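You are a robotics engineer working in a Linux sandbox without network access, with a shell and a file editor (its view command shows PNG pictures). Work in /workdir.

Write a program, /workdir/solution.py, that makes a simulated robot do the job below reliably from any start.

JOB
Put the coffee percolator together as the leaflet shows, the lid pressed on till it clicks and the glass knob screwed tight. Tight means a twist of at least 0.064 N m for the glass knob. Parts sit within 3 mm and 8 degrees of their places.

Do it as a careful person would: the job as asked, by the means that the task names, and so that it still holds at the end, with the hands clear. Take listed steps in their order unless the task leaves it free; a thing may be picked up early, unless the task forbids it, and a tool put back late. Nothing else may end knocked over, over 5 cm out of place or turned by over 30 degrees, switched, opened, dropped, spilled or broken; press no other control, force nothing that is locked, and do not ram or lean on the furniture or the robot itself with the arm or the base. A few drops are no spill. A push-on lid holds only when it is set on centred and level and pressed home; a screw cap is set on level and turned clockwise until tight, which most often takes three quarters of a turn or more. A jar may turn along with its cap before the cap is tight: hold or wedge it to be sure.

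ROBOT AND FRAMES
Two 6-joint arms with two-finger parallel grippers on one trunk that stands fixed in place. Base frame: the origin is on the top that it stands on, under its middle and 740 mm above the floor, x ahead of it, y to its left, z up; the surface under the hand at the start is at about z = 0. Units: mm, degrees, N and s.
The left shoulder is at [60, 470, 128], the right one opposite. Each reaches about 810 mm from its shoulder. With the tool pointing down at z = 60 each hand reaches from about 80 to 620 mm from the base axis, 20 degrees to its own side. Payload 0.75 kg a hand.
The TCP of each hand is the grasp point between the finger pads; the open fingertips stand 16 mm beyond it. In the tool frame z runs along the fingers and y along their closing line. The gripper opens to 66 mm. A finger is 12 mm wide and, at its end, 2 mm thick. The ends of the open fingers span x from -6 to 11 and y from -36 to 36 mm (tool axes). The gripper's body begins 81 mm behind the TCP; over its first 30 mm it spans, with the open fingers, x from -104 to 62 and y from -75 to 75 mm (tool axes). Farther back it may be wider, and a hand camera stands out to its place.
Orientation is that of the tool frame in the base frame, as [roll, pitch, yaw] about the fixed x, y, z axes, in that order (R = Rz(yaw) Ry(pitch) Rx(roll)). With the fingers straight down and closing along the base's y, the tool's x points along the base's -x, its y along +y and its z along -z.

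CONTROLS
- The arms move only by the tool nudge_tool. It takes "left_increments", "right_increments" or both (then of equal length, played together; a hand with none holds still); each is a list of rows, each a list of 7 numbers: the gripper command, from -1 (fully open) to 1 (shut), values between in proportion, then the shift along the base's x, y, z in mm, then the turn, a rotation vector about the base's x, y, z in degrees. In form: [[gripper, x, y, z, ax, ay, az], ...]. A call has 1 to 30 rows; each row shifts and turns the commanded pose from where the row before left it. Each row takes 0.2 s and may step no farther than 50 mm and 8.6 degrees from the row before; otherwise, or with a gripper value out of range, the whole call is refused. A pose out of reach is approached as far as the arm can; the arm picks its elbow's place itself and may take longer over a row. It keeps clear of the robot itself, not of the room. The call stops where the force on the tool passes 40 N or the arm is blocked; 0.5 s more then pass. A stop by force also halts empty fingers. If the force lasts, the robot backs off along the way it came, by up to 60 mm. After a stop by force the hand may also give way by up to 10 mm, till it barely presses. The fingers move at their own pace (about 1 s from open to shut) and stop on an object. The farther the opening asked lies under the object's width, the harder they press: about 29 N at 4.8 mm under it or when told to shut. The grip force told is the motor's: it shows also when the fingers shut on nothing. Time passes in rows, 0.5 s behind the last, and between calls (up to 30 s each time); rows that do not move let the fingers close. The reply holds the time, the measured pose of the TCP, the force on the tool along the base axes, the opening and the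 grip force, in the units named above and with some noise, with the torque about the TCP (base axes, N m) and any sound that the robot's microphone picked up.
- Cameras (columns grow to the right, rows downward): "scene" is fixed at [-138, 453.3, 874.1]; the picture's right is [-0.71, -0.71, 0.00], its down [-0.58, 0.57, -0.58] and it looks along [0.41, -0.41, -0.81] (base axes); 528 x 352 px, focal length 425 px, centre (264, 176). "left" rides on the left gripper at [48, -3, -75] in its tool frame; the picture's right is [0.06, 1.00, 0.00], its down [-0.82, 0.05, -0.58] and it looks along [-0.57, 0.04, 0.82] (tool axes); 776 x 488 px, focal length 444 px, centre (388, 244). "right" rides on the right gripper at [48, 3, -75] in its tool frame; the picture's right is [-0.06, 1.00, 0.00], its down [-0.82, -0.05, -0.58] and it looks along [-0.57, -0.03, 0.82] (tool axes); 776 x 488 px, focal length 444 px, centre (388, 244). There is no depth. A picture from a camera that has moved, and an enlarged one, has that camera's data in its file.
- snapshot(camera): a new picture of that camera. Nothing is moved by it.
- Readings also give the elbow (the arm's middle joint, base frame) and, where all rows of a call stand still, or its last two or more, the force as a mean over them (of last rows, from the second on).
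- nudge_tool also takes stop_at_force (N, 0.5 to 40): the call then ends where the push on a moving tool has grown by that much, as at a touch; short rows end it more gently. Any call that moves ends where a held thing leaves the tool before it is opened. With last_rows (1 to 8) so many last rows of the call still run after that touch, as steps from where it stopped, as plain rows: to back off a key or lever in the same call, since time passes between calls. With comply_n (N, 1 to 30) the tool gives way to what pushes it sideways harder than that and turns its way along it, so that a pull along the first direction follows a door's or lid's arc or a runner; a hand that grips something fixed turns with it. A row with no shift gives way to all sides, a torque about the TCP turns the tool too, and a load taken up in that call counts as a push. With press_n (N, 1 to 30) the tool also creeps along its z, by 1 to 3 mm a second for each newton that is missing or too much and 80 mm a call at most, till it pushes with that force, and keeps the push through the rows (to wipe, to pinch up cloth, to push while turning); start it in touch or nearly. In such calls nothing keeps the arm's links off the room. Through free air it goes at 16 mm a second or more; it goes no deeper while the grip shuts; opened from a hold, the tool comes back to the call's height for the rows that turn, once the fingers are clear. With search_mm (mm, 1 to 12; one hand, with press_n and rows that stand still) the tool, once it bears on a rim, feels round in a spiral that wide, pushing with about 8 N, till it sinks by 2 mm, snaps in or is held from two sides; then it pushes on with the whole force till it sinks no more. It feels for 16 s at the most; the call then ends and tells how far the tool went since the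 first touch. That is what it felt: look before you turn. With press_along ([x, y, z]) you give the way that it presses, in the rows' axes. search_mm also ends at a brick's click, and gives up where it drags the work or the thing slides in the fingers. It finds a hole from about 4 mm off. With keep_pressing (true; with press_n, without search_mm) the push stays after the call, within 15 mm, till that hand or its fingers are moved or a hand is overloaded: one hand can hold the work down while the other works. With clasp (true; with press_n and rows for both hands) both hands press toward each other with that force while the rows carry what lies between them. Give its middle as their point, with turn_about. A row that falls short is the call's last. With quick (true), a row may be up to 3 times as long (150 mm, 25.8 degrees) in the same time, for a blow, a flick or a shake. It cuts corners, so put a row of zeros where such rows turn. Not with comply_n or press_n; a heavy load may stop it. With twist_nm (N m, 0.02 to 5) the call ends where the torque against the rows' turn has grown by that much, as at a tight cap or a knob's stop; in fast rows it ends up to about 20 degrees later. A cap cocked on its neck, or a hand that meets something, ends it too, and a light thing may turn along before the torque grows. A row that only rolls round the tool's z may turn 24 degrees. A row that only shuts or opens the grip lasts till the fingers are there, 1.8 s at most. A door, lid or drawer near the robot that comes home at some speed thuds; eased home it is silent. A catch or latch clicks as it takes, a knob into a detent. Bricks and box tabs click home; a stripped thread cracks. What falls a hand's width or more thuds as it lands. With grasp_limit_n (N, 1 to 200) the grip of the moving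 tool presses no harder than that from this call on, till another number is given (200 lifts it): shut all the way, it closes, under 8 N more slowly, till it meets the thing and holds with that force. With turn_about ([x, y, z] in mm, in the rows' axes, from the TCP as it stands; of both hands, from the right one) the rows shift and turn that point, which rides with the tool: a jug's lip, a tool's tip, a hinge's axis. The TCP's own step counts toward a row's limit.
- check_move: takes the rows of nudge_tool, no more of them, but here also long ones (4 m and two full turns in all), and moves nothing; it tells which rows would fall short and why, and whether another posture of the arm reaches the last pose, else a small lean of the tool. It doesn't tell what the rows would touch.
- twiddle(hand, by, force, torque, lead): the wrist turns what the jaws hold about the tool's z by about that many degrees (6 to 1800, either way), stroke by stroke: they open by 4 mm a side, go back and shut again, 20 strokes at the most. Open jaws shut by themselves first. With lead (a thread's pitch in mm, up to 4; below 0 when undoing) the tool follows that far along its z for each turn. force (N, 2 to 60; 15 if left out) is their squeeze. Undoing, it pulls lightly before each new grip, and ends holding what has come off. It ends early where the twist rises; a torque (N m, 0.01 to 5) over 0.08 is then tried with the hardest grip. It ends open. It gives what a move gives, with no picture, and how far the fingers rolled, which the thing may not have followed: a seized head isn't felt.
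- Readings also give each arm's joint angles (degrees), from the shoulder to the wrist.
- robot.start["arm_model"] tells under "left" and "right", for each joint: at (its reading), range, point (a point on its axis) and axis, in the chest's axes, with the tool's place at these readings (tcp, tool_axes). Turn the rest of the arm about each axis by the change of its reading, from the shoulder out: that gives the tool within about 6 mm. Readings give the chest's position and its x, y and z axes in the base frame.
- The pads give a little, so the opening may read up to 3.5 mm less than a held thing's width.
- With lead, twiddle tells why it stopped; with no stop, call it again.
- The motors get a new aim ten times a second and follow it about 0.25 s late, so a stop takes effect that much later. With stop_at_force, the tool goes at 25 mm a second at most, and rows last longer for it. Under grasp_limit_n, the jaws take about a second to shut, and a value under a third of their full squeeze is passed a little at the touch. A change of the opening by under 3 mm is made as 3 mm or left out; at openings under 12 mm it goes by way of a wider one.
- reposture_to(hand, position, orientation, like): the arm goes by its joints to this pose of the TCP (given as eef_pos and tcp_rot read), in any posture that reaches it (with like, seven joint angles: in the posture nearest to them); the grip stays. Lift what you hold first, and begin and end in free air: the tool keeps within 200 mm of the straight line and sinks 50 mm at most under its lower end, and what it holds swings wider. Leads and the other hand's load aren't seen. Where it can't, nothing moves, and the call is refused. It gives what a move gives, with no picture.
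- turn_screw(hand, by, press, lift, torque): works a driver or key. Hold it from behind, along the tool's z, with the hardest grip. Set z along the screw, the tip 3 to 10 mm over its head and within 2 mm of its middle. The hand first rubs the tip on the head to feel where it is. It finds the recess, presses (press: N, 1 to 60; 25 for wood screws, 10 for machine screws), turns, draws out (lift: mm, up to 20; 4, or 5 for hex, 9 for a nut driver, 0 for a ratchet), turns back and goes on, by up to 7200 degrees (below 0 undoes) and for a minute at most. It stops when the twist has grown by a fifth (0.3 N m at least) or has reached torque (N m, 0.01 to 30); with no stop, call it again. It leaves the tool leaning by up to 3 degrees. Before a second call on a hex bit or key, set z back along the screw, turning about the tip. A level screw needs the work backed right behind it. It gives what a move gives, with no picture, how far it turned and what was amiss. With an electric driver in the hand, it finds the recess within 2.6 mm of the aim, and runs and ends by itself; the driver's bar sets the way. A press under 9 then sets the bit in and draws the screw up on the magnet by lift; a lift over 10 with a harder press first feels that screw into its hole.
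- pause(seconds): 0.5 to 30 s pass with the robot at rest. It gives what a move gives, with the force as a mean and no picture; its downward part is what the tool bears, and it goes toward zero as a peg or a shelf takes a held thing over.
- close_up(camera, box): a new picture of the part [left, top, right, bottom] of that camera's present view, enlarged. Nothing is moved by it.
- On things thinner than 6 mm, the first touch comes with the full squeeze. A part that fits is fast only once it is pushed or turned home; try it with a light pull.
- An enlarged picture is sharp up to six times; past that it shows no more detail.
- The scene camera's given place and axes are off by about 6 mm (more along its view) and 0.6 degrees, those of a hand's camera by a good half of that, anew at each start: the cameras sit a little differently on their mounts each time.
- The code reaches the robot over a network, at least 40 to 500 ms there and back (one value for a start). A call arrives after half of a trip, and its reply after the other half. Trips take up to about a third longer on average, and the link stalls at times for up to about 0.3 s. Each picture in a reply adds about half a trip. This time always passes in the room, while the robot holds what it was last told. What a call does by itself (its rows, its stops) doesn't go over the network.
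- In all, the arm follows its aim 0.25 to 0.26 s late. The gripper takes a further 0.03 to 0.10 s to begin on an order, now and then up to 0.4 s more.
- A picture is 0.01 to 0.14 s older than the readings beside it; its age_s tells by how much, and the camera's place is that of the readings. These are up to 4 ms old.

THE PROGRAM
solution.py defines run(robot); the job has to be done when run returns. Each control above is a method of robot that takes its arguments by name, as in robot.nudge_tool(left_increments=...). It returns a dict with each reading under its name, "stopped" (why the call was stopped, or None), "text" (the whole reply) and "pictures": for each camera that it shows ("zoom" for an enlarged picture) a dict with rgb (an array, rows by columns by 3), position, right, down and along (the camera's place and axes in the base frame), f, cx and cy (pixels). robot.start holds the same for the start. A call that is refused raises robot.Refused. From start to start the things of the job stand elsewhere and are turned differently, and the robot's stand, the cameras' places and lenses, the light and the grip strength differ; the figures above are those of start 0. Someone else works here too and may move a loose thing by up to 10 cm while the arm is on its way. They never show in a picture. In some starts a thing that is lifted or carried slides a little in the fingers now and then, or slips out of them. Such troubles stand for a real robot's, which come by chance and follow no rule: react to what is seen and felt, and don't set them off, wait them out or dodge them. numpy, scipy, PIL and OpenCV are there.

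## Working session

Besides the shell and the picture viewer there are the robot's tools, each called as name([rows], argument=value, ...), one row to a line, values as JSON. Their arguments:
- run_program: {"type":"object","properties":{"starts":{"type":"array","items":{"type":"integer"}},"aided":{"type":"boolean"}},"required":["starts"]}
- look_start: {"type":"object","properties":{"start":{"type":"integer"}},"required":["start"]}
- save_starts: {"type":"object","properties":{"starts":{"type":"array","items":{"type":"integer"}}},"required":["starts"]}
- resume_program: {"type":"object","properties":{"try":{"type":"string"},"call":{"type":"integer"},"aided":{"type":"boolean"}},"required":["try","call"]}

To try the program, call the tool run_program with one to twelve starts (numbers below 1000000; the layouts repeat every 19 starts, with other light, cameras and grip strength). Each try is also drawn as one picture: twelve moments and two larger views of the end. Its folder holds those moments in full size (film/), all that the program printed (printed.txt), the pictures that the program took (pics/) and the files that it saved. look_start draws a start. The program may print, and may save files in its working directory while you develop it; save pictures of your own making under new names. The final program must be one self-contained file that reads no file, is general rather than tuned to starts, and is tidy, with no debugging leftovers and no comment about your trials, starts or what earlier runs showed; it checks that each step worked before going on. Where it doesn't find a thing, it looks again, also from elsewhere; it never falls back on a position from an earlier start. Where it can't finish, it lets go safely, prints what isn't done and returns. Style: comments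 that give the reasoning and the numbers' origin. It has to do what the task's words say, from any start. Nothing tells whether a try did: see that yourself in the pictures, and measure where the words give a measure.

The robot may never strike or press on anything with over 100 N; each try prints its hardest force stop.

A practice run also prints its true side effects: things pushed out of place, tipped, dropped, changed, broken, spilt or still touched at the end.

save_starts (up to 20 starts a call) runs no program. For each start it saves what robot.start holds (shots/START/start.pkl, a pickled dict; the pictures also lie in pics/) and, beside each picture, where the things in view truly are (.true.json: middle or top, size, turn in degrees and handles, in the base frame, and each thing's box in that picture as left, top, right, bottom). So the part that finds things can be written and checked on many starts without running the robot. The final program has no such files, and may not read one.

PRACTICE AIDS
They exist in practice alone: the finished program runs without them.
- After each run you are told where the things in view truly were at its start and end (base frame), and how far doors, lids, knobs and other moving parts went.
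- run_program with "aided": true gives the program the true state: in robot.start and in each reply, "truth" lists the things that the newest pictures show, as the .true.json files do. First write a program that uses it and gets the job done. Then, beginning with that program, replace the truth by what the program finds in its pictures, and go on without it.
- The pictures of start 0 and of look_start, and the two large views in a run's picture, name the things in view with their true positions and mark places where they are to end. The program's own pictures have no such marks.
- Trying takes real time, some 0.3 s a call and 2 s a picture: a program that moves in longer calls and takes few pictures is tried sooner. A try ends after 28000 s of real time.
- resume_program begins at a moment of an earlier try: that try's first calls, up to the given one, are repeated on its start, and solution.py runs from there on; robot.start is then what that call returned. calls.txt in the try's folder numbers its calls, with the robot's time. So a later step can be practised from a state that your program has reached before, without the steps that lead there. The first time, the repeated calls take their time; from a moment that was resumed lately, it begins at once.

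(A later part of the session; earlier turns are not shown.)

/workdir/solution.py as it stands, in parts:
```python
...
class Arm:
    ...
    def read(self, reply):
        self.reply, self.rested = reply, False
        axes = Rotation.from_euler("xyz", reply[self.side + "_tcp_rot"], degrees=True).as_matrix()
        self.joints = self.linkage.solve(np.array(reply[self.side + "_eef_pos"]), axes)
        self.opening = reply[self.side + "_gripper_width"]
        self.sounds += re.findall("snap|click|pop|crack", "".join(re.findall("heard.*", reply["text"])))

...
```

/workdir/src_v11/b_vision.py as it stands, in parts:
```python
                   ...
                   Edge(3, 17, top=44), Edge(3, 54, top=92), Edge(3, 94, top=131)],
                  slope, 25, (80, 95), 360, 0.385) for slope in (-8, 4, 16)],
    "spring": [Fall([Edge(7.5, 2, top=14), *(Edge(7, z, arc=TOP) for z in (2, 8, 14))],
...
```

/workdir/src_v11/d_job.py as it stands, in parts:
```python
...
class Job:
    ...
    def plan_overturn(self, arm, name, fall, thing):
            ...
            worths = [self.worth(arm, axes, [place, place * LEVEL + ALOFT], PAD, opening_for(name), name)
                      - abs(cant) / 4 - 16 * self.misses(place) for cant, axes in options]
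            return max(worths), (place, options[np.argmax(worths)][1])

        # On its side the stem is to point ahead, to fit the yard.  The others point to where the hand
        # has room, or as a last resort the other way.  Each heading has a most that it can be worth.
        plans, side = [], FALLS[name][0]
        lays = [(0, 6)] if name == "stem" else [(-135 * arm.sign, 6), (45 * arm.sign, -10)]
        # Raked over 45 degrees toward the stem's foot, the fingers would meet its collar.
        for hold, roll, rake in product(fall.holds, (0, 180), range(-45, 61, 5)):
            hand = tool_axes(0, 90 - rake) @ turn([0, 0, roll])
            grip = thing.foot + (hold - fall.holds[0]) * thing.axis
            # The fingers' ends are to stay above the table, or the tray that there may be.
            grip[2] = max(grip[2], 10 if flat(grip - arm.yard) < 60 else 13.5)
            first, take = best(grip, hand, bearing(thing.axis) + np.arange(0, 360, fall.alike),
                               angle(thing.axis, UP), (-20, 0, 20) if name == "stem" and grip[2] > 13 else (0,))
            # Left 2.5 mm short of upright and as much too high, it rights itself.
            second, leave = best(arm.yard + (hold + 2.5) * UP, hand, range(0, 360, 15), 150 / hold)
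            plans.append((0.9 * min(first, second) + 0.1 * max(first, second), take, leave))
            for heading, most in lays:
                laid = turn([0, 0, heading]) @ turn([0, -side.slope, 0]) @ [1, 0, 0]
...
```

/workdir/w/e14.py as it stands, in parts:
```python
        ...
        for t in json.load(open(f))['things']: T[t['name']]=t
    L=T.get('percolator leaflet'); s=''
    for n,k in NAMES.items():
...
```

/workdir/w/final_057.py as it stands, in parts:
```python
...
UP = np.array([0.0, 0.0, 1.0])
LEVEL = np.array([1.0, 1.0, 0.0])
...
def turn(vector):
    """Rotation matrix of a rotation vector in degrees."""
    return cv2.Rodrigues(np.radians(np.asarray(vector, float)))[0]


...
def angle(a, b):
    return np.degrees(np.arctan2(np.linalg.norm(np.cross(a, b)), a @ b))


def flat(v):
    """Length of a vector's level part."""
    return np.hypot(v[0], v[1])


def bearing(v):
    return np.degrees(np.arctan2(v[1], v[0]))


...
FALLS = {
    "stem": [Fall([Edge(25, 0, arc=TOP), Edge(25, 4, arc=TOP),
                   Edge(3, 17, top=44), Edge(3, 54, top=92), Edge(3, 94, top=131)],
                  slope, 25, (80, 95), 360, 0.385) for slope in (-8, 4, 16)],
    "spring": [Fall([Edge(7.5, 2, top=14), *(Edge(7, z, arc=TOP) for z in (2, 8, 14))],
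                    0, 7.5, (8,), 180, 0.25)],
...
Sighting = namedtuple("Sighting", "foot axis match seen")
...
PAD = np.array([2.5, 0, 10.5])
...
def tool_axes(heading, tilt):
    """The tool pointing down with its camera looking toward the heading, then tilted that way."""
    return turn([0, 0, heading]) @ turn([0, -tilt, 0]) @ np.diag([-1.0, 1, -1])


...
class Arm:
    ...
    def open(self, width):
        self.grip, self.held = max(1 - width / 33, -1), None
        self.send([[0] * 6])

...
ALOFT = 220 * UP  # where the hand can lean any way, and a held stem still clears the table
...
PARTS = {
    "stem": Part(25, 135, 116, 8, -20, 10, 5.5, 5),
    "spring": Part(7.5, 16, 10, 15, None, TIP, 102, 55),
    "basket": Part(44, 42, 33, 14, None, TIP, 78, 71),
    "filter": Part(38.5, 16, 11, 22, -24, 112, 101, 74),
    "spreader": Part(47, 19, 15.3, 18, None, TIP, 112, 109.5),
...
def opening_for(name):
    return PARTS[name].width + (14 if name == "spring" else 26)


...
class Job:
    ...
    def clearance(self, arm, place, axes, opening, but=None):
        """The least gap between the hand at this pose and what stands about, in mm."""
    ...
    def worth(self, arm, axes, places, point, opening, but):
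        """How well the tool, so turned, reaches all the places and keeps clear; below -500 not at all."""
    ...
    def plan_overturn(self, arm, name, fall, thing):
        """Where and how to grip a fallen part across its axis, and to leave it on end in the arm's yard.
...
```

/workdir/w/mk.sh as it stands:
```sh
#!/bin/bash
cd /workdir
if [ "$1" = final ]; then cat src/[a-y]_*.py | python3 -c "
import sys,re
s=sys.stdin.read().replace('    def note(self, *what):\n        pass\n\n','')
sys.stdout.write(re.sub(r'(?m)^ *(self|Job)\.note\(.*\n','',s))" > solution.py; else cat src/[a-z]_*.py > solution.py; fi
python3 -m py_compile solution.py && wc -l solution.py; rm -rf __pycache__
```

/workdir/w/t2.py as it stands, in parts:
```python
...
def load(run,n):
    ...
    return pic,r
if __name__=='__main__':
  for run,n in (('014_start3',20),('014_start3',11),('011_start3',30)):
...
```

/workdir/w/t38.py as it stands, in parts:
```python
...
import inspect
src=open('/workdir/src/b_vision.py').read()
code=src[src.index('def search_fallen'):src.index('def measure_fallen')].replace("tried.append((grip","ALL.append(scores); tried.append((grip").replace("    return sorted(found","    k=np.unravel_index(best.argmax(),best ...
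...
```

```bash
cd /workdir && ls shots | head -30; ls shots/0 shots/0/pics; cat shots/0/pics/*scene*.true.json | head -c 1500; echo; cat w/lay.txt | head -30; cat w/topple.py; cat w/drop.txt; ls w/t4*.py; cat w/t45.py | head -40; nproc
```

```text
0
1
10
11
12
13
14
15
16
17
18
19
2
3
4
5
6
7
8
9
shots/0:
pics
start.pkl

shots/0/pics:
000_left.json
000_left.png
000_left.true.json
000_right.json
000_right.png
000_right.true.json
000_scene.json
000_scene.png
000_scene.true.json
{"time_s": 0.0, "things": [{"name": "percolator pot", "centre": [200.0, 15.0, 68.0], "size": [201.0, 112.0, 135.0], "yaw": -92.0, "tilt": 0, "foot_top_z": [0.0, 135.0], "box": [264, 155, 330, 229]}, {"name": "pump stem", "centre": [349.0, 201.0, 73.0], "size": [50.0, 50.0, 135.0], "yaw": -91.0, "tilt": 0, "foot_top_z": [5.0, 140.0], "box": [185, 180, 206, 224]}, {"name": "coil spring", "centre": [294.0, 213.0, 13.0], "size": [15.0, 15.0, 16.0], "yaw": 109.0, "tilt": 0, "foot_top_z": [5.0, 21.0], "box": [203, 227, 210, 236]}, {"name": "coffee basket", "centre": [169.0, -176.0, 26.0], "size": [88.0, 88.0, 42.0], "yaw": -34.0, "tilt": 0, "foot_top_z": [5.0, 47.0], "box": [339, 144, 378, 183]}, {"name": "mesh filter", "centre": [184.0, 244.0, 13.0], "size": [77.0, 77.0, 16.0], "yaw": -84.0, "tilt": 0, "foot_top_z": [5.0, 21.0], "box": [211, 257, 247, 292]}, {"name": "water spreader", "centre": [300.0, 289.0, 15.0], "size": [94.0, 94.0, 19.0], "yaw": -91.0, "tilt": 0, "foot_top_z": [5.0, 24.0], "box": [156, 232, 200, 273]}, {"name": "percolator lid", "centre": [307.0, -220.0, 21.0], "size": [116.0, 116.0, 32.0], "yaw": -90.0, "tilt": 0, "foot_top_z": [5.0, 37.0], "box": [305, 112, 349, 145]}, {"name": "glass knob", "centre": [174.0, -338.0, 16.0], "size": [36.0, 36.0, 32.0], "yaw": -144.0, "tilt": 0,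 "foot_top_z": [0.0, 32.0], "box": [388, 124, 400, 138]}, {"name": "pump tray", "centre": [264.0, 252.0, 7.0], "size": [190.0, 270.0, 14.0], "yaw": -91.0, "tilt": 0, "foot_top_z": [0.0
def views(A, c):
    for aside in (-60, 60):
        axes = tool_axes(A.linkage.outward(c) + aside, -15)
        goal = c + axes @ (PAD - A.mount[0] - 280 * A.mount[1][:, 2])
        A.go(goal, A.leaning(goal, axes)); A.look(c, 85); A.look(c, 35)
for name, A, hold, deg, h in (("spring", L, 9, 85, 14), ("knob", R, 17, 95, 25)):
    try:
        A.open(66)
        c = job.lying[name].foot * LEVEL
        job.overturn(A, name, c + (5 + hold) * UP, range(0, 360, 30), deg, c + h * UP)
        views(A, c + h * UP)
        job.take_station(A, SURVEY[0])
    except Trouble as t:
        dlog("LAY trouble", t)

_pick = Job.pick; DONE = set()
def pick(job, A, name, tried):
    if name not in FALLS or name in DONE: return _pick(job, A, name, tried)
    DONE.add(name); rng = np.random.default_rng(int(abs(job.pot[0] * 100 + job.pot[1] * 1000)) + len(DONE))
    twice = rng.random() < .5
    hold, deg, h = dict(spring=(9, 85, 26), knob=(17, 105 if twice else 90, 38 if twice else 27), stem=(70, 90, 52))[name]
    c = job.lying[name].foot * LEVEL; A.open(66)
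    A.go(c + 185 * UP, tool_axes(A.linkage.outward(c), -15)); job.lying[name] = job.measure(A, name, job.lying[name], 15)
    job.homes[name] = job.lying[name].foot; c = job.lying[name].foot * LEVEL
    way = turn([0, 0, rng.uniform(90, 270)]) @ [1, 0, 0]; like = turn([0, 0, rng.uniform(0, 360)]) @ [1, 0, 0]
    job.worth = lambda arm, axes, *a: min(Job.worth(job, arm, axes, *a), 20) + 4 * (axes[:, 2] @ like)
    try: job.overturn(A, name, job.lying[name].foot + hold * UP, range(0, 360, 30), deg, c + h * UP + way * (30 if name == "stem" else 0))
    finally: del job.worth
    raise Trouble("TEST: toppled on purpose")
Job.pick = pick
for name, A in (("spring", L), ("knob", R)):
    for k in range(5):
        try:
            job.pick(A, name, [])
            A.grip = 1 - (PARTS[name].width + 3) / 33; A.held = None
            A.send([[3, 2, 8, 0, 0, 0]] * 3); A.forget_aim(); A.open(66)
            c = job.lying[name].foot
            A.look(c, 70)
            ok = job.refind(A, name); dlog("DROP", name, ok, job.lying[name].foot - c, job.lying[name].match)
            if not ok or job.lying[name].match < 0.6: break
        except Trouble as t:
            dlog("DROP trouble", t); break
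w/t4.py
w/t40.py
w/t41.py
w/t42.py
w/t43.py
w/t44.py
w/t45.py
import sys,glob,pickle,numpy as np
sys.path.insert(0,'/workdir/w'); sys.dont_write_bytecode=True
from final_047 import *
np.set_printoptions(precision=2,suppress=True,linewidth=200)
D=[]
for d in sorted(glob.glob('/workdir/runs/055_*')):
    A,start=pickle.load(open(d+'/aims.pkl','rb'))
    for side in('left','right'):
        R=[]
        for a in A:
            if a['side']!=side: continue
            if a.get('forget'): break
            R.append(a)
        D.append((Linkage(start,side),R))
def sim(mode,SAG=.8,qf=.01,q0=.03,p0=1,bf=.003,B=BAND):
    E=[];C=[]
    for L,R in D:
        sag=lambda q: SAG*L.chain(q)[2]/400
        q=R[0]['joints']-R[0]['moved']
        # offset between the logged aim and this filter's aim
        p,a,_=L.chain(q); p2,a2,_=L.chain(q-sag(q)); dp,dr=p2-p,a.T@a2
        band=B.copy(); P=np.array([np.diag([p0,(b/3)**2]) for b in band]); bias=np.zeros(6)
        for r in R:
            p,a,_=L.chain(r['aim']); aim=L.solve(p+dp,a@dr); moved=r['moved']; far=abs(moved).max(); s=sag(r['joints'])
            e=np.full(6,np.nan)
            for j,lead in enumerate(r['leads']):
                if lead==0 and abs(moved[j])>.2: lead=np.sign(moved[j])
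                P[j]+=np.diag([(qf*far)**2+q0**2,(bf*far*band[j])**2])
                su=r['joints'][j]-aim[j]-s[j]-bias[j]+lead*band[j]
                if (abs(moved[j])>.05 or abs(su)>.25 if j in WRIST else abs(lead)>.99 and (moved[j]*lead>.12 or su*lead<0)):
                    e[j]=su; row=np.array([1,-lead]); g=P[j]@row/(row@P[j]@row+.17**2)
                    if mode=='bias': bias[j]+=g[0]*su
                    else: aim[j]+=g[0]*su
                    band[j]=np.clip(band[j]+g[1]*su,B[j]/2,B[j]*2); P[j]-=np.outer(g,row@P[j])
            p2,a2,_=L.chain(aim); dp,dr=p2-p,a.T@a2
            E.append(e); C.append((far,np.linalg.norm(L.chain(r['joints'])[0]-L.chain(r['joints']-np.nan_to_num(e))[0])))
    E=np.array(E);C=np.array(C); l=C[:,0]>4
    print(mode,SAG,qf,q0,p0,bf,'| long',np.sqrt(np.nanmean(E[l]**2,0)),np.percentile(C[l,1],[50,90,99]),'short',np.sqrt(np.nanmean(E[~l]**2,0)),np.percentile(C[~l,1],[50,90,99]))
sim('bias',0); sim('bias'); sim('aim',0)
for qf in(.01,.003,.001):
2
```

```bash
cd /workdir && grep -h "fallen \[" runs/*/log.txt | grep -v None | awk '!s[$0]++' | head -60; grep -l "stem has fallen" runs/*/printed.txt
```

```text
    fallen [297.87 197.24  16.87] [296.87 198.24  18.87] 163.5 98.0 0.9379954
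    fallen [301.87 195.24  16.87] [296.87 197.24  18.87] 163.5 98.0 0.9536566
    fallen [294.87 195.24  16.87] [293.87 195.24  11.11] 174.0 100.0 0.9217611
    fallen [168.37 330.53  10.5 ] [177.37 333.53   7.22] -92.1428571428572 92.0 0.7328951
    fallen [163.37 330.53  10.5 ] [160.37 334.53   7.22] -92.1428571428572 92.0 0.73175126
    fallen [172.37 330.53  10.5 ] [150.37 333.53   7.22] -92.1428571428572 92.0 0.73092675
    fallen [166.37 329.53  10.5 ] [146.37 331.53   7.22] -86.78571428571433 92.00000000000001 0.74013567
    fallen [173.37 330.53  10.5 ] [148.37 332.53   7.22] -92.1428571428572 92.0 0.72597307
    fallen [167.37 328.53  10.5 ] [147.37 330.53   7.22] -86.78571428571433 92.00000000000001 0.737895
    fallen [158.37 326.53  10.5 ] [160.37 328.53   7.22] -92.1428571428572 92.0 0.73125553
    fallen [179.37 324.53  10.5 ] [145.37 325.53   7.22] -86.78571428571433 92.00000000000001 0.73430604
    fallen [176.37 321.53  10.5 ] [191.37 323.53   7.22] -86.78571428571433 92.00000000000001 0.71152985
    fallen [363.92 180.94  16.87] [365.92 181.94  16.64] 64.5 96.0 1.0015533
    fallen [243.53 175.8   10.5 ] [244.53 174.8   12.5 ] 21.428571428571427 90.0 1.0018104
    fallen [ 217.72 -344.42   19.34] [ 217.72 -344.42   21.34] -39.729729729729684 99.0 0.9142203
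    fallen [230.48 201.13  16.87] [233.48 201.13  21.64] 163.5 96.00000000000001 0.9848632
    fallen [139.55 192.4   10.5 ] [140.55 191.4   10.56] -161.78571428571433 86.0 1.009264
    fallen [ 154.5  -348.11   19.34] [ 154.5  -350.11   15.76] 105.40540540540542 101.00000000000001 0.95495796
    fallen [ 154.5  -348.11   19.34] [ 154.5  -349.11   16.34] 105.40540540540542 99.0 0.9691424
    fallen [ 154.5  -348.11   19.34] [ 154.5  -350.11   15.76] 105.40540540540542 101.00000000000001 0.9414666
    fallen [ 154.5  -348.11   19.34] [ 154.5  -349.11   16.34] 105.40540540540542 99.0 0.9666825
    fallen [ 154.5  -348.11   19.34] [ 154.5  -349.11   16.34] 105.40540540540542 99.0 0.9449065
    fallen [ 154.5  -348.11   19.34] [ 154.5  -350.11   15.76] 105.40540540540542 101.00000000000001 0.9932089
    fallen [ 154.5  -348.11   19.34] [ 154.5  -350.11   15.76] 105.40540540540542 101.00000000000001 0.99535114
    fallen [ 154.5  -348.11   19.34] [ 154.5  -349.11   16.34] 105.40540540540542 99.0 0.95241857
    fallen [ 154.5  -348.11   19.34] [ 153.5  -349.11   16.93] 105.40540540540542 97.0 0.9573087
    fallen [ 154.5  -348.11   19.34] [ 154.5  -349.11   16.34] 105.40540540540542 99.0 0.9842297
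    fallen [355.34 229.79  16.87] [354.34 227.79  19.42] 76.5 94.00000000000001 1.0459685
    fallen [ 263.01 -381.29   19.48] [ 263.01 -381.29   15.76] 154.05405405405406 101.0 1.0597671
    fallen [ 262.01 -382.29   19.34] [ 262.01 -382.29   15.76] 158.10810810810813 101.00000000000001 1.0551327
    fallen [ 262.01 -381.29   19.34] [ 262.01 -382.29   15.76] 158.10810810810813 101.00000000000001 1.0663157
    fallen [ 263.01 -384.29   19.48] [ 263.01 -381.29   15.76] 154.05405405405406 101.0 1.0736154
    fallen [ 264.01 -384.29   19.48] [ 262.01 -382.29   15.76] 158.10810810810813 101.00000000000001 1.0724264
    fallen [ 262.01 -383.29   19.34] [ 263.01 -381.29   15.76] 154.05405405405406 101.0 1.0953126
    fallen [ 262.01 -381.29   19.34] [ 262.01 -382.29   15.76] 158.10810810810813 101.00000000000001 1.0060382
    fallen [ 263.01 -384.29   19.48] [ 263.01 -381.29   15.76] 154.05405405405406 101.0 1.0153136
    fallen [ 264.01 -384.29   19.48] [ 263.01 -381.29   15.76] 154.05405405405406 101.0 1.1014793
    fallen [ 262.01 -381.29   19.34] [ 262.01 -382.29   15.76] 158.10810810810813 101.00000000000001 1.0530274
    fallen [ 263.01 -384.29   19.48] [ 263.01 -382.29   15.76] 154.05405405405406 101.0 1.0740047
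    fallen [292.84 142.18  16.87] [289.84 180.18  11.11] -79.5 99.99999999999999 0.85601556
    fallen [281.84 141.18  20.61] [274.84 105.18  19.42] -177.00000000000003 93.99999999999999 0.89687383
    fallen [233.84  45.18  16.87] [233.84  46.18  16.11] -49.49999999999999 100.0 0.9498893
    fallen [233.84  45.18  16.87] [233.84  46.18  16.11] -49.49999999999999 100.0 0.952805
    fallen [233.84  45.18  16.87] [233.84  46.18  16.11] -49.49999999999999 100.0 0.95154124
    fallen [233.84  45.18  16.87] [233.84  46.18  16.11] -49.49999999999999 100.0 0.94703114
    fallen [233.84  45.18  16.87] [233.84  46.18  16.11] -49.49999999999999 100.0 0.94569933
    fallen [233.84  45.18  16.87] [233.84  46.18  16.11] -49.49999999999999 100.0 0.9507863
    fallen [233.84  45.18  16.87] [232.84  45.18  16.11] -50.99999999999999 99.99999999999999 0.96253294
    fallen [233.84  45.18  16.87] [233.84  46.18  16.11] -49.49999999999999 100.0 0.96460205
    fallen [233.84  45.18  16.87] [232.84  45.18  16.11] -50.99999999999999 99.99999999999999 0.9593117
    fallen [233.84  45.18  16.87] [233.84  46.18  16.11] -49.49999999999999 100.0 0.9507629
    fallen [284.6  211.11  16.87] [283.6  211.11  19.11] -171.00000000000003 100.00000000000001 0.95840377
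    fallen [155.39 313.64  10.5 ] [155.39 313.64   9.72] -118.92857142857146 92.0 0.9877324
    fallen [ 181.24 -310.58   19.34] [ 181.24 -310.58   20.76] -43.78378378378374 101.00000000000001 1.0621649
    fallen [428.78 184.06  16.87] [424.78 178.06  33.  ] -17.999999999999993 90.0 0.55655247
    fallen [421.78 185.06  16.87] [418.78 172.06  27.5 ] -20.999999999999996 90.0 0.5339097
    fallen [421.78 185.06  16.87] [418.78 173.06  25.  ] -19.499999999999996 90.0 0.52872586
    fallen [421.78 185.06  16.87] [423.78 178.06  33.  ] -17.999999999999993 90.0 0.52007157
    fallen [392.78 264.06  16.87] [393.78 262.06  16.11] 87.0 100.00000000000001 1.0107211
    fallen [436.78 182.06  16.87] [439.78 172.06  27.5 ] 162.0 90.0 0.5588171
runs/032_start0/printed.txt
runs/032_start2/printed.txt
runs/032_start3/printed.txt
runs/032_start4/printed.txt
runs/032_start5/printed.txt
runs/032_start6/printed.txt
runs/033_start0/printed.txt
runs/033_start28/printed.txt
runs/033_start3/printed.txt
runs/033_start30/printed.txt
runs/033_start4/printed.txt
runs/033_start5/printed.txt
runs/033_start7/printed.txt
runs/034_start30/printed.txt
runs/034_start4/printed.txt
runs/035_start5/printed.txt
runs/040_start7/printed.txt
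runs/047_start112/printed.txt
runs/057_start137/printed.txt
runs/057_start144/printed.txt
```

```bash
cd /workdir && cat > w/mc.py <<'EOF'
import sys,glob,pickle,json,importlib.util,numpy as np,time
sys.dont_write_bytecode=True
spec=importlib.util.spec_from_file_location('S',sys.argv[1]); S=importlib.util.module_from_spec(spec); spec.loader.exec_module(S)
globals().update({k:v for k,v in vars(S).items() if not k.startswith('__')})
np.set_printoptions(precision=1,suppress=True,linewidth=200)
KEY={'pump stem':'stem','coil spring':'spring','coffee basket':'basket','mesh filter':'filter','water spreader':'spreader','percolator lid':'lid','glass knob':'knob'}
def world(n):
    class R: start=pickle.load(open(f'/workdir/shots/{n}/start.pkl','rb'))
    job=Job(R); T={}
    for f in glob.glob(f'/workdir/shots/{n}/pics/*.true.json'):
        for t in json.load(open(f))['things']: T[t['name']]=t
    p=T['percolator pot']; job.pot=(np.array(p['centre'])-turn([0,0,p['yaw']])@[6,0,0])*LEVEL
    for k,v in KEY.items():
        if k in T: job.lying[v]=Sighting(np.r_[T[k]['centre'][:2],5.],UP,2,2)
    job.front=max(job.pot[0],*[s.foot[0] for s in job.lying.values()])
    job.handle=turn([0,0,p['yaw']])@[1,0,0]
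    return job,T
if __name__=='__main__':
    name=sys.argv[2]; N=int(sys.argv[3]); rng=np.random.default_rng(1); out=[]; t0=time.time()
    for n in range(19):
        job,T=world(n)
        if name not in job.lying: continue
        job.on_pot=set(list(PARTS)[:list(PARTS).index(name)])
        arm=job.arms[int(job.lying[name].foot[1]<job.pot[1])]
        k=0
        while k<N:
            fall=FALLS[name][0 if name!='knob' else rng.choice(3,p=[.7,.15,.15])]
            axis=turn([0,0,rng.uniform(0,360)])@turn([0,-fall.slope,0])@[1,0,0]
            foot=job.lying[name].foot*LEVEL+np.r_[rng.normal(0,35,2),fall.height+3]
            pts=foot+np.linspace(0,PARTS[name].height,10)[:,None]*axis
            if np.hypot(*(pts-job.pot)[:,:2].T).min()<60 or flat(foot-job.pot)<70 or np.hypot(*(pts-arm.linkage.shoulder)[:,:2].T).min()<125: continue
            lf=T['percolator leaflet']
            if ((pts[:,0]>lf['centre'][0]-lf['size'][1]/2)&(abs(pts[:,1]-lf['centre'][1])<lf['size'][0]/2)).any(): continue
            k+=1
            thing=Sighting(foot+fall.holds[0]*axis,axis,1,1)
            try:
                take,leave=job.plan_overturn(arm,name,fall,thing); ok=1
                gap=job.clearance(arm,take[0]-take[1]@PAD,take[1],opening_for(name),name)
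            except Trouble: ok=0; gap=np.nan
            out.append((n,*thing.foot[:2],bearing(axis),ok,flat(thing.foot-job.pot),thing.foot[0]-job.front,gap))
            if not ok: print(np.array(out[-1]),'leaflet',lf['centre'][:2],lf['size'])
    out=np.array(out); print('feasible',out[:,4].mean(),len(out),'gap<0',(out[:,7]<0).mean(),'s each',(time.time()-t0)/len(out))
EOF
python3 w/mc.py w/final_057.py stem 8
```

```text
[  2.  482.2 220.8  54.2   0.  348.   89.2   nan] leaflet [577.0, -54.0] [420.0, 193.0, 265.0]
[  7.  451.  198.8   9.5   0.  344.9 121.    nan] leaflet [530.0, -60.0] [420.0, 193.0, 265.0]
[ 12.  315.4 230.3  57.8   0.  272.3  77.4   nan] leaflet [424.0, 3.0] [420.0, 193.0, 265.0]
[ 15.  488.  175.9 -29.7   0.  289.7 107.    nan] leaflet [562.0, -78.0] [420.0, 193.0, 265.0]
feasible 0.9736842105263158 152 gap<0 0.28289473684210525 s each 2.9433658154387223
```

```bash
cd /workdir && cat > w/t46.py <<'EOF'
import sys; sys.path.insert(0,'/workdir/w')
from mc import *
job,T=world(144%19); arm=job.arms[0]; fall=FALLS['stem'][0]
print(job.pot,job.front,{k:v.foot for k,v in job.lying.items()})
axis=turn([0,0,-134])@turn([0,10,0])@[1,0,0]
foot=np.array([195,75,16])-66*axis
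print(foot)
for hold in (30,65,80,95):
  for roll in (0,180):
    print(hold,roll)
    for cant in (-40,-20,0,20,40):
        row=[]
        for rake in range(-45,61,15):
            hand=tool_axes(0,90-rake)@turn([0,0,roll]); axes=turn([0,0,bearing(axis)])@turn([0,angle(axis,UP),0])@turn([0,0,cant])@hand
            p=foot+hold*axis; p[2]=max(p[2],13.5)
            row.append(job.worth(arm,axes,[p,p*LEVEL+ALOFT],PAD,34,'stem'))
        print('   ',cant,np.array(row))
EOF
python3 w/t46.py w/final_057.py; grep -n "" runs/057_start144/calls.txt | sed -n 95,135p | cut -c1-150
```

```text
[172.2 -29.3   0. ] 280.0 {'stem': array([280., 140.,   5.]), 'spring': array([148., 134.,   5.]), 'basket': array([ 122., -238.,    5.]), 'filter': array([120., 222.,   5.]), 'spreader': array([230., 228.,   5.]), 'lid': array([ 261., -249.,    5.]), 'knob': array([ 196., -387.,    5.])}
[240.2 121.8  27.5]
30 0
    -40 [-1057.4   -22.  -1152.5 -1294.5 -1412.8 -1551.3 -1858.4 -2123.6]
    -20 [   17.1    -9.2   -33.    -53.4 -1124.  -1265.2 -1638.  -1977.4]
    0 [   26.4     7.3   -18.3   -35.6 -1069.9 -1074.6 -1372.5 -1730.1]
    20 [   15.4     8.9   -13.2   -36.4   -49.1 -1272.3 -1629.5 -1972.3]
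    40 [-1152.3 -1292.8 -1043.7   -13.3 -1216.1 -1540.8 -1845.4 -2118.5]
30 180
    -40 [-1278.7   -21.4 -1131.5 -1274.1 -1390.7 -1419.4 -1511.8 -1762.7]
    -20 [-1056.6     5.6   -17.8   -37.7 -1112.6 -1170.6 -1237.1 -1529.2]
    0 [    1.2     7.2   -10.7   -27.5   -50.  -1069.2 -1081.6 -1265. ]
    20 [-1039.6    16.6     8.4    -8.6   -30.    -55.3 -1251.4 -1530.7]
    40 [-1266.7 -1292.9 -1059.8 -1018.9 -1043.1 -1255.7 -1507.5 -1758.3]
65 0
    -40 [-1129.4   -27.6 -1170.4 -1354.4 -1415.5 -1611.  -1908.5 -2195.1]
    -20 [   -8.5   -24.8   -43.2 -1066.8 -1172.9 -1321.4 -1688.5 -2032.9]
    0 [   -5.6   -16.7   -32.4   -41.7   -53.1 -1080.8 -1432.4 -1793.6]
    20 [   -7.     -5.    -19.5   -26.7   -50.2 -1314.4 -1696.5 -2027.8]
    40 [-1246.5 -1506.1 -1018.    -22.2 -1277.3 -1582.1 -1896.6 -2179.4]
65 180
    -40 [-1323.8 -1058.2 -1165.5 -1349.  -1419.7 -1439.8 -1586.3 -1827.1]
    -20 [-1112.1   -14.3   -29.1 -1061.4 -1174.1 -1244.2 -1304.9 -1594.9]
    0 [   -7.3    -7.8   -16.8   -33.5 -1056.1 -1077.6 -1105.6 -1329.3]
    20 [-1122.5    -6.8   -11.4   -31.6   -42.4 -1064.4 -1308.6 -1586.3]
    40 [-1337.  -1489.1 -1033.6 -1022.8 -1089.6 -1325.4 -1577.3 -1810.9]
80 0
    -40 [-1160.4   -37.  -1181.  -1341.6 -1416.4 -1635.8 -1939.3 -2208. ]
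    -20 [  -17.    -27.5   -42.  -1089.6 -1210.2 -1352.6 -1710.1 -2049.9]
    0 [  -18.6   -19.5   -33.2   -45.4 -1056.1 -1073.3 -1452.8 -1819.2]
    20 [  -19.9   -17.9   -18.3   -35.5   -41.6 -1344.3 -1709.4 -2045.8]
    40 [-1286.8 -1625.3   -25.3   -26.  -1296.1 -1612.  -1917.8 -2191.9]
80 180
    -40 [-1364.3 -1097.8 -1174.9 -1345.6 -1420.8 -1437.5 -1612.7 -1840.1]
    -20 [-1152.7   -18.6   -38.4 -1081.3 -1204.8 -1282.6 -1324.2 -1610.5]
    0 [  -20.6   -18.8   -29.3   -41.1 -1059.  -1068.1 -1123.3 -1356.2]
    20 [-1156.1   -20.    -24.9   -36.7   -46.8 -1068.2 -1322.8 -1607.2]
    40 [-1371.7 -1600.9   -27.9 -1033.2 -1124.5 -1355.3 -1591.2 -1824.7]
95 0
    -40 [-1173.2   -42.2 -1202.2 -1347.8 -1421.3 -1645.1 -1936.7 -2196.9]
    -20 [  -29.3   -38.9   -56.5 -1122.1 -1265.4 -1358.8 -1713.3 -2050. ]
    0 [  -30.9   -32.4   -44.9 -1054.9 -1061.9 -1070.  -1453.6 -1813.6]
    20 [  -32.1   -30.1   -28.6   -36.7   -45.9 -1342.3 -1699.9 -2046.6]
    40 [-1326.7 -1736.9   -35.6   -35.9 -1298.3 -1609.9 -1904.7 -2186. ]
95 180
    -40 [-1377.4 -1098.6 -1184.7 -1339.4 -1410.4 -1447.5 -1613.6 -1840.4]
    -20 [-1166.1   -30.6   -45.  -1104.8 -1250.  -1327.6 -1346.9 -1619. ]
    0 [  -33.3   -32.2   -43.6 -1055.3 -1066.6 -1079.8 -1162.8 -1359. ]
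    20 [-1169.4   -32.5   -37.7   -48.6 -1057.7 -1070.1 -1333.  -1617.9]
    40 [-1384.6 -1703.5   -38.4 -1050.7 -1133.1 -1356.8 -1595.2 -1832.4]
95:95 257.0 s nudge_tool
96:96 258.0 s nudge_tool
97:97 259.3 s nudge_tool
98:98 261.6 s nudge_tool
99:99 262.9 s nudge_tool
100:100 264.3 s nudge_tool
101:101 265.8 s nudge_tool
102:102 267.1 s pause
103:103 267.4 s snapshot
104:104 274.1 s nudge_tool
105:105 275.4 s pause
106:106 275.6 s snapshot
107:107 277.9 s nudge_tool
108:108 279.2 s pause
109:109 279.5 s snapshot
110:110 285.8 s nudge_tool
111:111 287.1 s pause
112:112 287.3 s snapshot
113:113 293.0 s nudge_tool
114:114 298.6 s nudge_tool
115:115 299.9 s pause
116:116 300.2 s snapshot
117:117 302.9 s nudge_tool
118:118 304.2 s pause
119:119 304.4 s snapshot
120:120 310.7 s nudge_tool
121:121 312.0 s pause
122:122 312.2 s snapshot
123:123 316.3 s nudge_tool
124:124 320.3 s nudge_tool
125:125 321.6 s pause
126:126 321.8 s snapshot
127:127 323.9 s nudge_tool
128:128 325.2 s pause
129:129 325.5 s snapshot
130:130 328.5 s nudge_tool
131:131 329.9 s pause
132:132 330.1 s snapshot
133:133 335.4 s nudge_tool
134:134 340.9 s pause
135:135 341.2 s snapshot
```

```bash
cd /workdir && python3 - <<'EOF'
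p='src/b_vision.py'; s=open(p).read()
s=s.replace("slope, 25, (80, 95), 360, 0.385)","slope, 25, (80, 95, 31), 360, 0.385)")
open(p,'w').write(s)
p='src/d_job.py'; s=open(p).read()
s=s.replace("""        # Raked over 45 degrees toward the stem's foot, the fingers would meet its collar.
        for hold, roll, rake in product(fall.holds, (0, 180), range(-45, 61, 5)):
""","""        # Raked over 45 degrees toward the stem's foot, the fingers would meet its collar.
        for hold, roll, rake in product(fall.holds, (0, 180), range(-45, 61, 5)):
            if hold < fall.holds[0] and abs(rake) > 15:
                continue  # Between the stem's foot and its collar there are only 27 mm.
""")
open(p,'w').write(s)
EOF
w/mk.sh final; cp solution.py w/cand.py; sed -i 's/rng.normal(0,35,2)/rng.normal(0,50,2)/' w/mc.py; (timeout 570 python3 w/mc.py w/final_057.py stem 6 > w/o0.txt &  timeout 570 python3 w/mc.py w/cand.py stem 6 > w/o1.txt; wait); cat w/o0.txt w/o1.txt
```

```text
1519 solution.py
[  5.  249.1 -48.3 -57.7   0.   77.1 -33.9   nan] leaflet [475.0, 57.0] [420.0, 193.0, 265.0]
[  9.  434.6 255.1  51.8   0.  353.1  86.6   nan] leaflet [530.0, 35.0] [420.0, 193.0, 265.0]
[ 15.  461.5 237.2  62.8   0.  320.6  80.5   nan] leaflet [562.0, -78.0] [420.0, 193.0, 265.0]
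[ 15.  473.5 197.3  57.8   0.  295.7  92.5   nan] leaflet [562.0, -78.0] [420.0, 193.0, 265.0]
[  16.   364.1   56.4 -111.1    0.   137.6   38.1    nan] leaflet [535.0, 42.0] [420.0, 193.0, 265.0]
[ 17.  418.2 302.4  61.3   0.  334.8  85.2   nan] leaflet [529.0, -25.0] [420.0, 193.0, 265.0]
feasible 0.9473684210526315 114 gap<0 0.21929824561403508 s each 2.778151604167202
[  5.  249.1 -48.3 -57.7   0.   77.1 -33.9   nan] leaflet [475.0, 57.0] [420.0, 193.0, 265.0]
[  16.   364.1   56.4 -111.1    0.   137.6   38.1    nan] leaflet [535.0, 42.0] [420.0, 193.0, 265.0]
feasible 0.9824561403508771 114 gap<0 0.09649122807017543 s each 3.2408392324782254
```

save_starts(starts=[144])

```text
shots/144: start.pkl, pics/000_scene.true.json, pics/000_right.true.json, pics/000_left.true.json
```

```bash
cd /workdir && sed -n 150,200p runs/057_start144/calls.txt | cut -c1-150; grep -n "left the" runs/057_start144/calls.txt | head
```

```text
150 372.6 s pause
151 372.9 s snapshot
152 379.1 s nudge_tool
153 380.5 s pause
154 380.7 s snapshot
155 384.8 s nudge_tool
156 388.8 s nudge_tool
157 390.1 s pause
158 390.3 s snapshot
159 392.4 s nudge_tool
160 393.8 s pause
161 394.0 s snapshot
162 397.5 s nudge_tool
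163 398.8 s pause
164 399.2 s snapshot
165 404.5 s nudge_tool
166 439.8 s nudge_tool
167 445.2 s nudge_tool
168 446.5 s pause
169 446.7 s close_up
170 453.0 s nudge_tool
171 454.3 s pause
172 454.6 s close_up
173 460.9 s nudge_tool
174 462.2 s pause
175 462.4 s close_up
176 475.7 s nudge_tool
177 477.1 s nudge_tool
178 478.0 s nudge_tool
179 479.3 s pause
180 479.6 s snapshot
181 482.4 s nudge_tool
182 483.8 s pause
183 484.0 s snapshot
184 486.3 s nudge_tool
185 487.6 s pause
186 487.9 s snapshot
187 494.1 s nudge_tool
188 495.5 s pause
189 495.7 s snapshot
190 501.4 s nudge_tool
191 506.9 s nudge_tool
192 508.3 s pause
193 508.5 s snapshot
194 511.4 s nudge_tool
195 512.7 s pause
196 513.0 s snapshot
197 519.3 s nudge_tool
198 520.6 s pause
199 520.8 s snapshot
200 524.9 s nudge_tool
```

```bash
cd /workdir && cat > w/res2.py <<'EOF'
# usage: res2.py START 'code using job'   (resume a clean run: fresh Job from the saved start)
import sys,pickle,base64,os,textwrap
os.system('/workdir/w/mk.sh')
st=pickle.load(open('/workdir/shots/%s/start.pkl'%sys.argv[1],'rb'))
open('/workdir/solution.py','a').write('''
def _run(robot):
    now = robot.pause(seconds=0.5)
    robot.start = dict(now, arm_model=%r)
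    robot.start["chest position"] = %r
    robot.start["pictures"] = {s: robot.snapshot(camera=s)["pictures"][s] for s in ("left", "right")}
    job = Job(robot); L, R = job.arms
%s
'''%(st['arm_model'],list(st['chest position']),textwrap.indent(sys.argv[2],'    ')))
EOF
python3 w/res2.py 144 'job.survey()
job.lying["stem"] = Sighting(np.array([280.,140,5]), UP, 2, 2); job.homes["stem"] = np.array([280.,140,5]); job.front = 280; job.at_first["left"] = []
job.step("stem")'; tail -12 solution.py | cut -c1-200
```

```text
1655 solution.py
        for r in DEV["recs"]: r["fits"] = [([tuple(x) for x in e], tuple(s)) for e, s in r["fits"]]
        pickle.dump(DEV["recs"], open("recs.pkl", "wb"))

def _run(robot):
    now = robot.pause(seconds=0.5)
    robot.start = dict(now, arm_model={'left': {'at': [49.8, 6.53, 0.01, 69.17, 0.02, 105.61, 49.61], 'range': [[-175.0, 175.0], [-104.0, 70.0], [0.0, 0.0], [2.0, 178.0], [-175.0, 175.0], [-105.0, 126
    robot.start["chest position"] = [-0.1, 0.1, 128.0]
    robot.start["pictures"] = {s: robot.snapshot(camera=s)["pictures"][s] for s in ("left", "right")}
    job = Job(robot); L, R = job.arms
    job.survey()
    job.lying["stem"] = Sighting(np.array([280.,140,5]), UP, 2, 2); job.homes["stem"] = np.array([280.,140,5]); job.front = 280; job.at_first["left"] = []
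    job.step("stem")
```

resume_program(try="057_start144", call=165)

```text
start 144: the program ran to its end; ended at 1455 s after 404 calls; force stops 0; side effects: none; picture: runs/059_start144/film.png
truly, at the start (base frame, mm): percolator pot middle [176.0, -34.0, 68.0], turned -51.0 degrees; pump stem middle [280.0, 140.0, 73.0], turned -90.0 degrees; coil spring middle [148.0, 134.0, 13.0], turned 119.0 degrees; coffee basket middle [122.0, -238.0, 26.0], turned -90.0 degrees; mesh filter middle [120.0, 222.0, 13.0], turned -90.0 degrees; water spreader middle [230.0, 228.0, 15.0], turned -90.0 degrees; percolator lid middle [261.0, -249.0, 21.0], turned -177.0 degrees; glass knob middle [196.0, -387.0, 16.0], turned 126.0 degrees; percolator leaflet middle [457.0, -16.0, 133.0], turned -88.0 degrees; pump tray middle [195.0, 190.0, 7.0], turned -90.0 degrees; basket tray middle [195.0, -270.0, 6.0], turned -90.0 degrees
truly, at the end (base frame, mm): percolator pot middle [176.0, -34.0, 68.0], turned -51.0 degrees; pump stem middle [172.0, -30.0, 72.0], turned -76.0 degrees; coil spring middle [148.0, 134.0, 13.0], turned 119.0 degrees; coffee basket middle [122.0, -238.0, 26.0], turned -90.0 degrees; mesh filter middle [120.0, 222.0, 13.0], turned -90.0 degrees; water spreader middle [230.0, 228.0, 15.0], turned -90.0 degrees; percolator lid middle [261.0, -249.0, 21.0], turned -177.0 degrees; glass knob middle [196.0, -387.0, 16.0], turned 126.0 degrees; basket tray middle [195.0, -270.0, 6.0], turned -90.0 degrees; pump tray middle [195.0, 190.0, 7.0], turned -90.0 degrees; percolator leaflet middle [457.0, -16.0, 133.0], turned -88.0 degrees
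With the stem: the stem is not where it was.
The stem has fallen over.
With the stem: there is no way to stand the stem up.
The stem has fallen over.
The stem has fallen over.
With the stem: the stem is not seen in the hand.
With the stem: the stem is not seen in the hand.
```

```bash
cd /workdir && grep -v "edge\|pic " runs/059_start144/log.txt | cut -c1-260
```

```text
== survey  call 3 t 405.7 405.7 cpu 1
cal left 13 13 fssfsffsfsbpl [0.9 0.8 2.7 1.3 2.4 1.  1.7 1.3 1.7 2.6 0.9 1.1 0.3] [ 0.82 -0.51  0.08  0.19 -2.75 -0.45  0.36 -0.26 -0.15  0.05  0.25 -0.05  0.31] [-0.47  0.08  7.21]
votes pot [([173.0, -30.0, -0.0], 0.43, 1)]
cal left 15 15 fssfsffsfsbplpp [0.9 0.9 2.7 1.3 2.4 1.  1.7 1.4 1.8 2.5 1.  1.2 0.2 0.8 0.6] [ 0.7  -0.6   0.06  0.27 -2.69 -0.35  0.45 -0.25 -0.33  0.03  0.24 -0.05 -0.04] [-0.47  0.08  7.21]
votes pot [([172.0, -29.0, -0.0], 1.53, 3)]
cal right 15 15 blllbblblbspfps [0.4 1.  0.5 0.5 1.1 0.9 0.5 0.9 0.4 1.2 0.8 1.3 1.7 0.8 0.6] [-0.06  0.23  2.88  1.26  1.04  0.05 -0.09 -0.21 -0.16 -0.1  -0.07  0.02 -0.05] [-1.62  0.14 -0.52]
votes pot [([160.0, -25.0, 1.0], 1.73, 2)]
cal right 18 18 blllbblblbspfpsppp [0.4 0.9 0.5 0.4 1.2 0.9 0.5 0.8 0.2 1.4 0.7 1.3 1.8 0.8 0.6 0.6 0.6 0.6] [-0.05 -0.    2.89  1.32  1.01  0.04  0.18 -0.09 -0.18 -0.08 -0.04  0.02 -0.22] [-1.62  0.14 -0.52]
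votes pot [([160.0, -26.0, 1.0], 1.89, 3)]
votes lid [([258.0, -245.0, 5.0], 5.06, 6)]
votes spreader [([224.0, 231.0, 5.0], 4.69, 7), ([123.0, -237.0, -0.0], 0.5, 1), ([129.0, -222.0, 1.0], 0.22, 1)]
votes basket [([119.0, -237.0, 5.0], 4.4, 6)]
votes filter [([114.0, 224.0, 5.0], 5.72, 6)]
votes stem [([538.0, -109.0, 5.0], 0.3, 1), ([502.0, -127.0, 5.0], 0.15, 1)]
votes knob [([196.0, -383.0, 3.0], 1.45, 3)]
votes spring [([142.0, 136.0, 5.0], 5.43, 7), ([393.0, -106.0, 5.0], 0.31, 1), ([410.0, -97.0, 5.0], 0.29, 1)]
== pick stem call 80 t 508.6 609.8 cpu 55
    heading 165 35.57406810166718
    sight stem None pad [280.64 139.84 187.03] w 65.9
!!  pick stem the stem is not where it was
== recover stem call 84 t 639.6 609.8 cpu 55
== refind stem call 87 t 643.4 609.8 cpu 55
votes pot [([166.0, -28.0, 0.0], 0.34, 1)]
votes stem []
votes pot [([166.0, -27.0, 1.0], 2.19, 3)]
votes stem [([504.0, -126.0, 5.0], 0.17, 1), ([246.0, -51.0, 5.0], 0.14, 1)]
== rescue stem call 151 t 713.4 782.5 cpu 67
votes stem []
    fallen [176.    69.    16.87] (array([178.  ,  68.  ,  16.11]), np.float64(-142.50000000000003), np.float64(100.0), np.float32(0.9244912))
    overturn -15.662868994930841 [216.28  97.38  24.62] [-0.12  0.32  0.94] [296.48 450.    22.69] [-0.12 -0.    0.99] -0.07178417564657558 -0.12186934340514768
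!!  rescue stem there is no way to stand the stem up
!!  refind stem there is no way to stand the stem up
!!  recover stem there is no way to stand the stem up
== recover stem call 161 t 840.3 782.5 cpu 116
== refind stem call 164 t 855.7 782.5 cpu 116
votes pot [([166.0, -27.0, 0.0], 0.92, 2)]
votes stem [([390.0, 91.0, 5.0], 0.2, 1)]
votes pot [([166.0, -27.0, 1.0], 2.13, 3)]
votes stem [([390.0, 91.0, 5.0], 0.2, 1), ([246.0, -51.0, 5.0], 0.14, 1)]
== rescue stem call 228 t 921.8 990.4 cpu 127
votes stem []
    fallen [176.    69.    16.87] (array([176.  ,  68.  ,  18.87]), np.float64(-143.99999999999997), np.float64(98.0), np.float32(0.91592836))
    overturn -11.410832508957611 [215.26  96.52  25.69] [-0.09  0.34  0.93] [296.48 450.    22.69] [-0.12 -0.    0.99] -0.10641254788321808 -0.12186934340514768
    at [-0.25  0.37 -0.3 ] [-65.26   8.78 120.79  -6.83  30.61  91.06]
    shut stem [ 0.25 -0.37  0.3 ]
    at [ 0.39 -0.04  1.44] [ -5.45 -11.87 143.66   0.72  41.13  -3.57]
votes stem []
    fallen [345. 450.  15.] (array([344.  , 452.  ,  13.87]), np.float64(-1.5000000000000002), np.float64(98.0), np.float32(1.0060552))
    overturn 19.29757391333694 [344.   452.    13.87] [ 0.22 -0.01  0.97] [345.  450.   82.5] [-0.7  -0.7   0.12] 0.22495105434386486 -0.992809667009055
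    at [0.65 0.23 0.54] [ -3.4    9.92 120.25  -0.64  62.54   0.88]
    shut stem [-0.65 -0.23 -0.54]
    at [ 0.34 -0.38  0.49] [ -49.59   15.83  148.68   83.88   84.3  -161.55]
votes stem [([341.0, 452.0, 1.0], 1.46, 3)]
votes stem [([341.0, 452.0, 1.0], 1.46, 3), ([390.0, 91.0, 5.0], 0.2, 1), ([246.0, -51.0, 5.0], 0.14, 1)]
== pick stem call 295 t 1246.3 990.4 cpu 197
    heading -165 35.54968870940356
    sight stem (array([339.9 , 452.72,   0.17]), array([-0.64,  0.59,  0.17]), array([ 0.32, -0.44]), 0.71) pad [340.61 452.01 182.52] w 66.1
    heading -165 40.52205163382052
    sight stem (array([339.93, 452.4 ,   0.13]), array([ 0.04, -0.32, -0.04]), array([ 0.36, -0.49]), 0.63) pad [341.47 451.5  160.3 ] w 66.1
    sight stem (array([340.39, 451.96,  -0.1 ]), array([ 0.45, -0.44, -0.22]), array([ 0.35, -0.47]), 0.59) pad [341.06 451.23 116.64] w 34.0
    shut stem [ 0.04 -0.22 -0.74]
== put stem call 310 t 1278.9 990.4 cpu 197
    sight stem (array([163.23, -27.85, 150.93]), array([-1.01, -1.28,  0.3 ]), array([ 0.42, -3.66]), 0.56) pad [165.75 -28.81 267.24] w 6.3
    stem slid [-1.01 -1.28  0.3 ]
    stem line [166.3  -26.65   1.33] [-3.06 -1.2  -2.4 ]
    sight stem None pad [167.93 -21.72 270.1 ] w 6.3
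    sight stem (array([166.7 , -26.88, 155.  ]), array([-0.13,  1.22,  1.05]), array([ 2.2 , -4.55]), 0.45) pad [167.93 -21.72 270.1 ] w 6.3
    stem slid [-0.13  1.22  1.05]
    stem line [166.28 -26.52   1.18] [ 0.42 -0.36  1.82]
    sight stem None pad [163.83 -11.18 267.44] w 6.3
    sight stem None pad [163.83 -11.18 267.44] w 6.3
!!  put stem the stem is not seen in the hand
== recover stem call 331 t 1304.0 990.4 cpu 198
    pot [165.73 -27.68   0.63] tip None
== put stem call 337 t 1311.8 1325.2 cpu 199
    sight stem None pad [162.72 -16.12 266.16] w 6.5
    sight stem None pad [162.72 -16.12 266.16] w 6.5
!!  put stem the stem is not seen in the hand
== recover stem call 345 t 1335.2 1325.2 cpu 199
    pot [165.63 -27.76   0.6 ] tip None
== set_down stem call 351 t 1343.0 1356.4 cpu 199
== pick stem call 362 t 1378.8 1356.4 cpu 199
    heading -105 34.90691162783198
    sight stem (array([339.74, 452.74,   0.3 ]), array([-0.65,  0.78,  0.39]), array([ 0.41, -0.6 ]), 0.75) pad [334.86 451.49 170.11] w 65.5
    heading -105 39.90293835399635
    sight stem (array([340.03, 452.4 ,   0.38]), array([ 0.29, -0.33,  0.08]), array([ 0.36, -0.52]), 0.71) pad [336.33 452.44 155.07] w 65.5
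    sight stem (array([340.23, 452.11,   1.08]), array([ 0.2, -0.3,  0.7]), array([ 0.35, -0.8 ]), 0.63) pad [340.61 451.17 116.39] w 33.7
    shut stem [ 0.33 -0.69  0.68]
== put stem call 377 t 1399.9 1356.4 cpu 200
    sight stem (array([165.51, -27.74, 151.1 ]), array([-0.04,  0.52,  0.14]), array([ 0.73, -0.97]), 0.76) pad [167.02 -30.04 267.85] w 6.5
    stem slid [-0.04  0.55 -1.47]
    stem line [166.25 -26.69   1.39] [-0.74 -1.05 -2.28]
    stem slid [-0.    0.   -0.02]
    stem line [165.47 -27.33   0.3 ] [0.22 0.12 0.72]
    stem entered [ 0.84 -1.91  1.51] [-1.1, 1.4, 1.2]
    stem slid [-0.    0.01 -1.56]
    stem miss [ 0.83 -1.89 -0.05]
== fasten stem call 394 t 1430.3 1356.4 cpu 201
== inspect stem call 397 t 1435.7 1356.4 cpu 201
    pot [166.32 -27.1    0.4 ] tip [  0.39  -1.04 140.01]
    sight stem (array([167.02, -28.82,   2.32]), array([ 0.69, -1.72, -3.08]), array([-0.02, -0.22]), 0.8) pad [160.95  -0.22 212.59] w 66.1
    stem seated (array([ 0.69, -1.72, -3.08]), np.float64(0.22323848710910132), np.float64(0.7984064598276267)) [] False
end cpu 201
```

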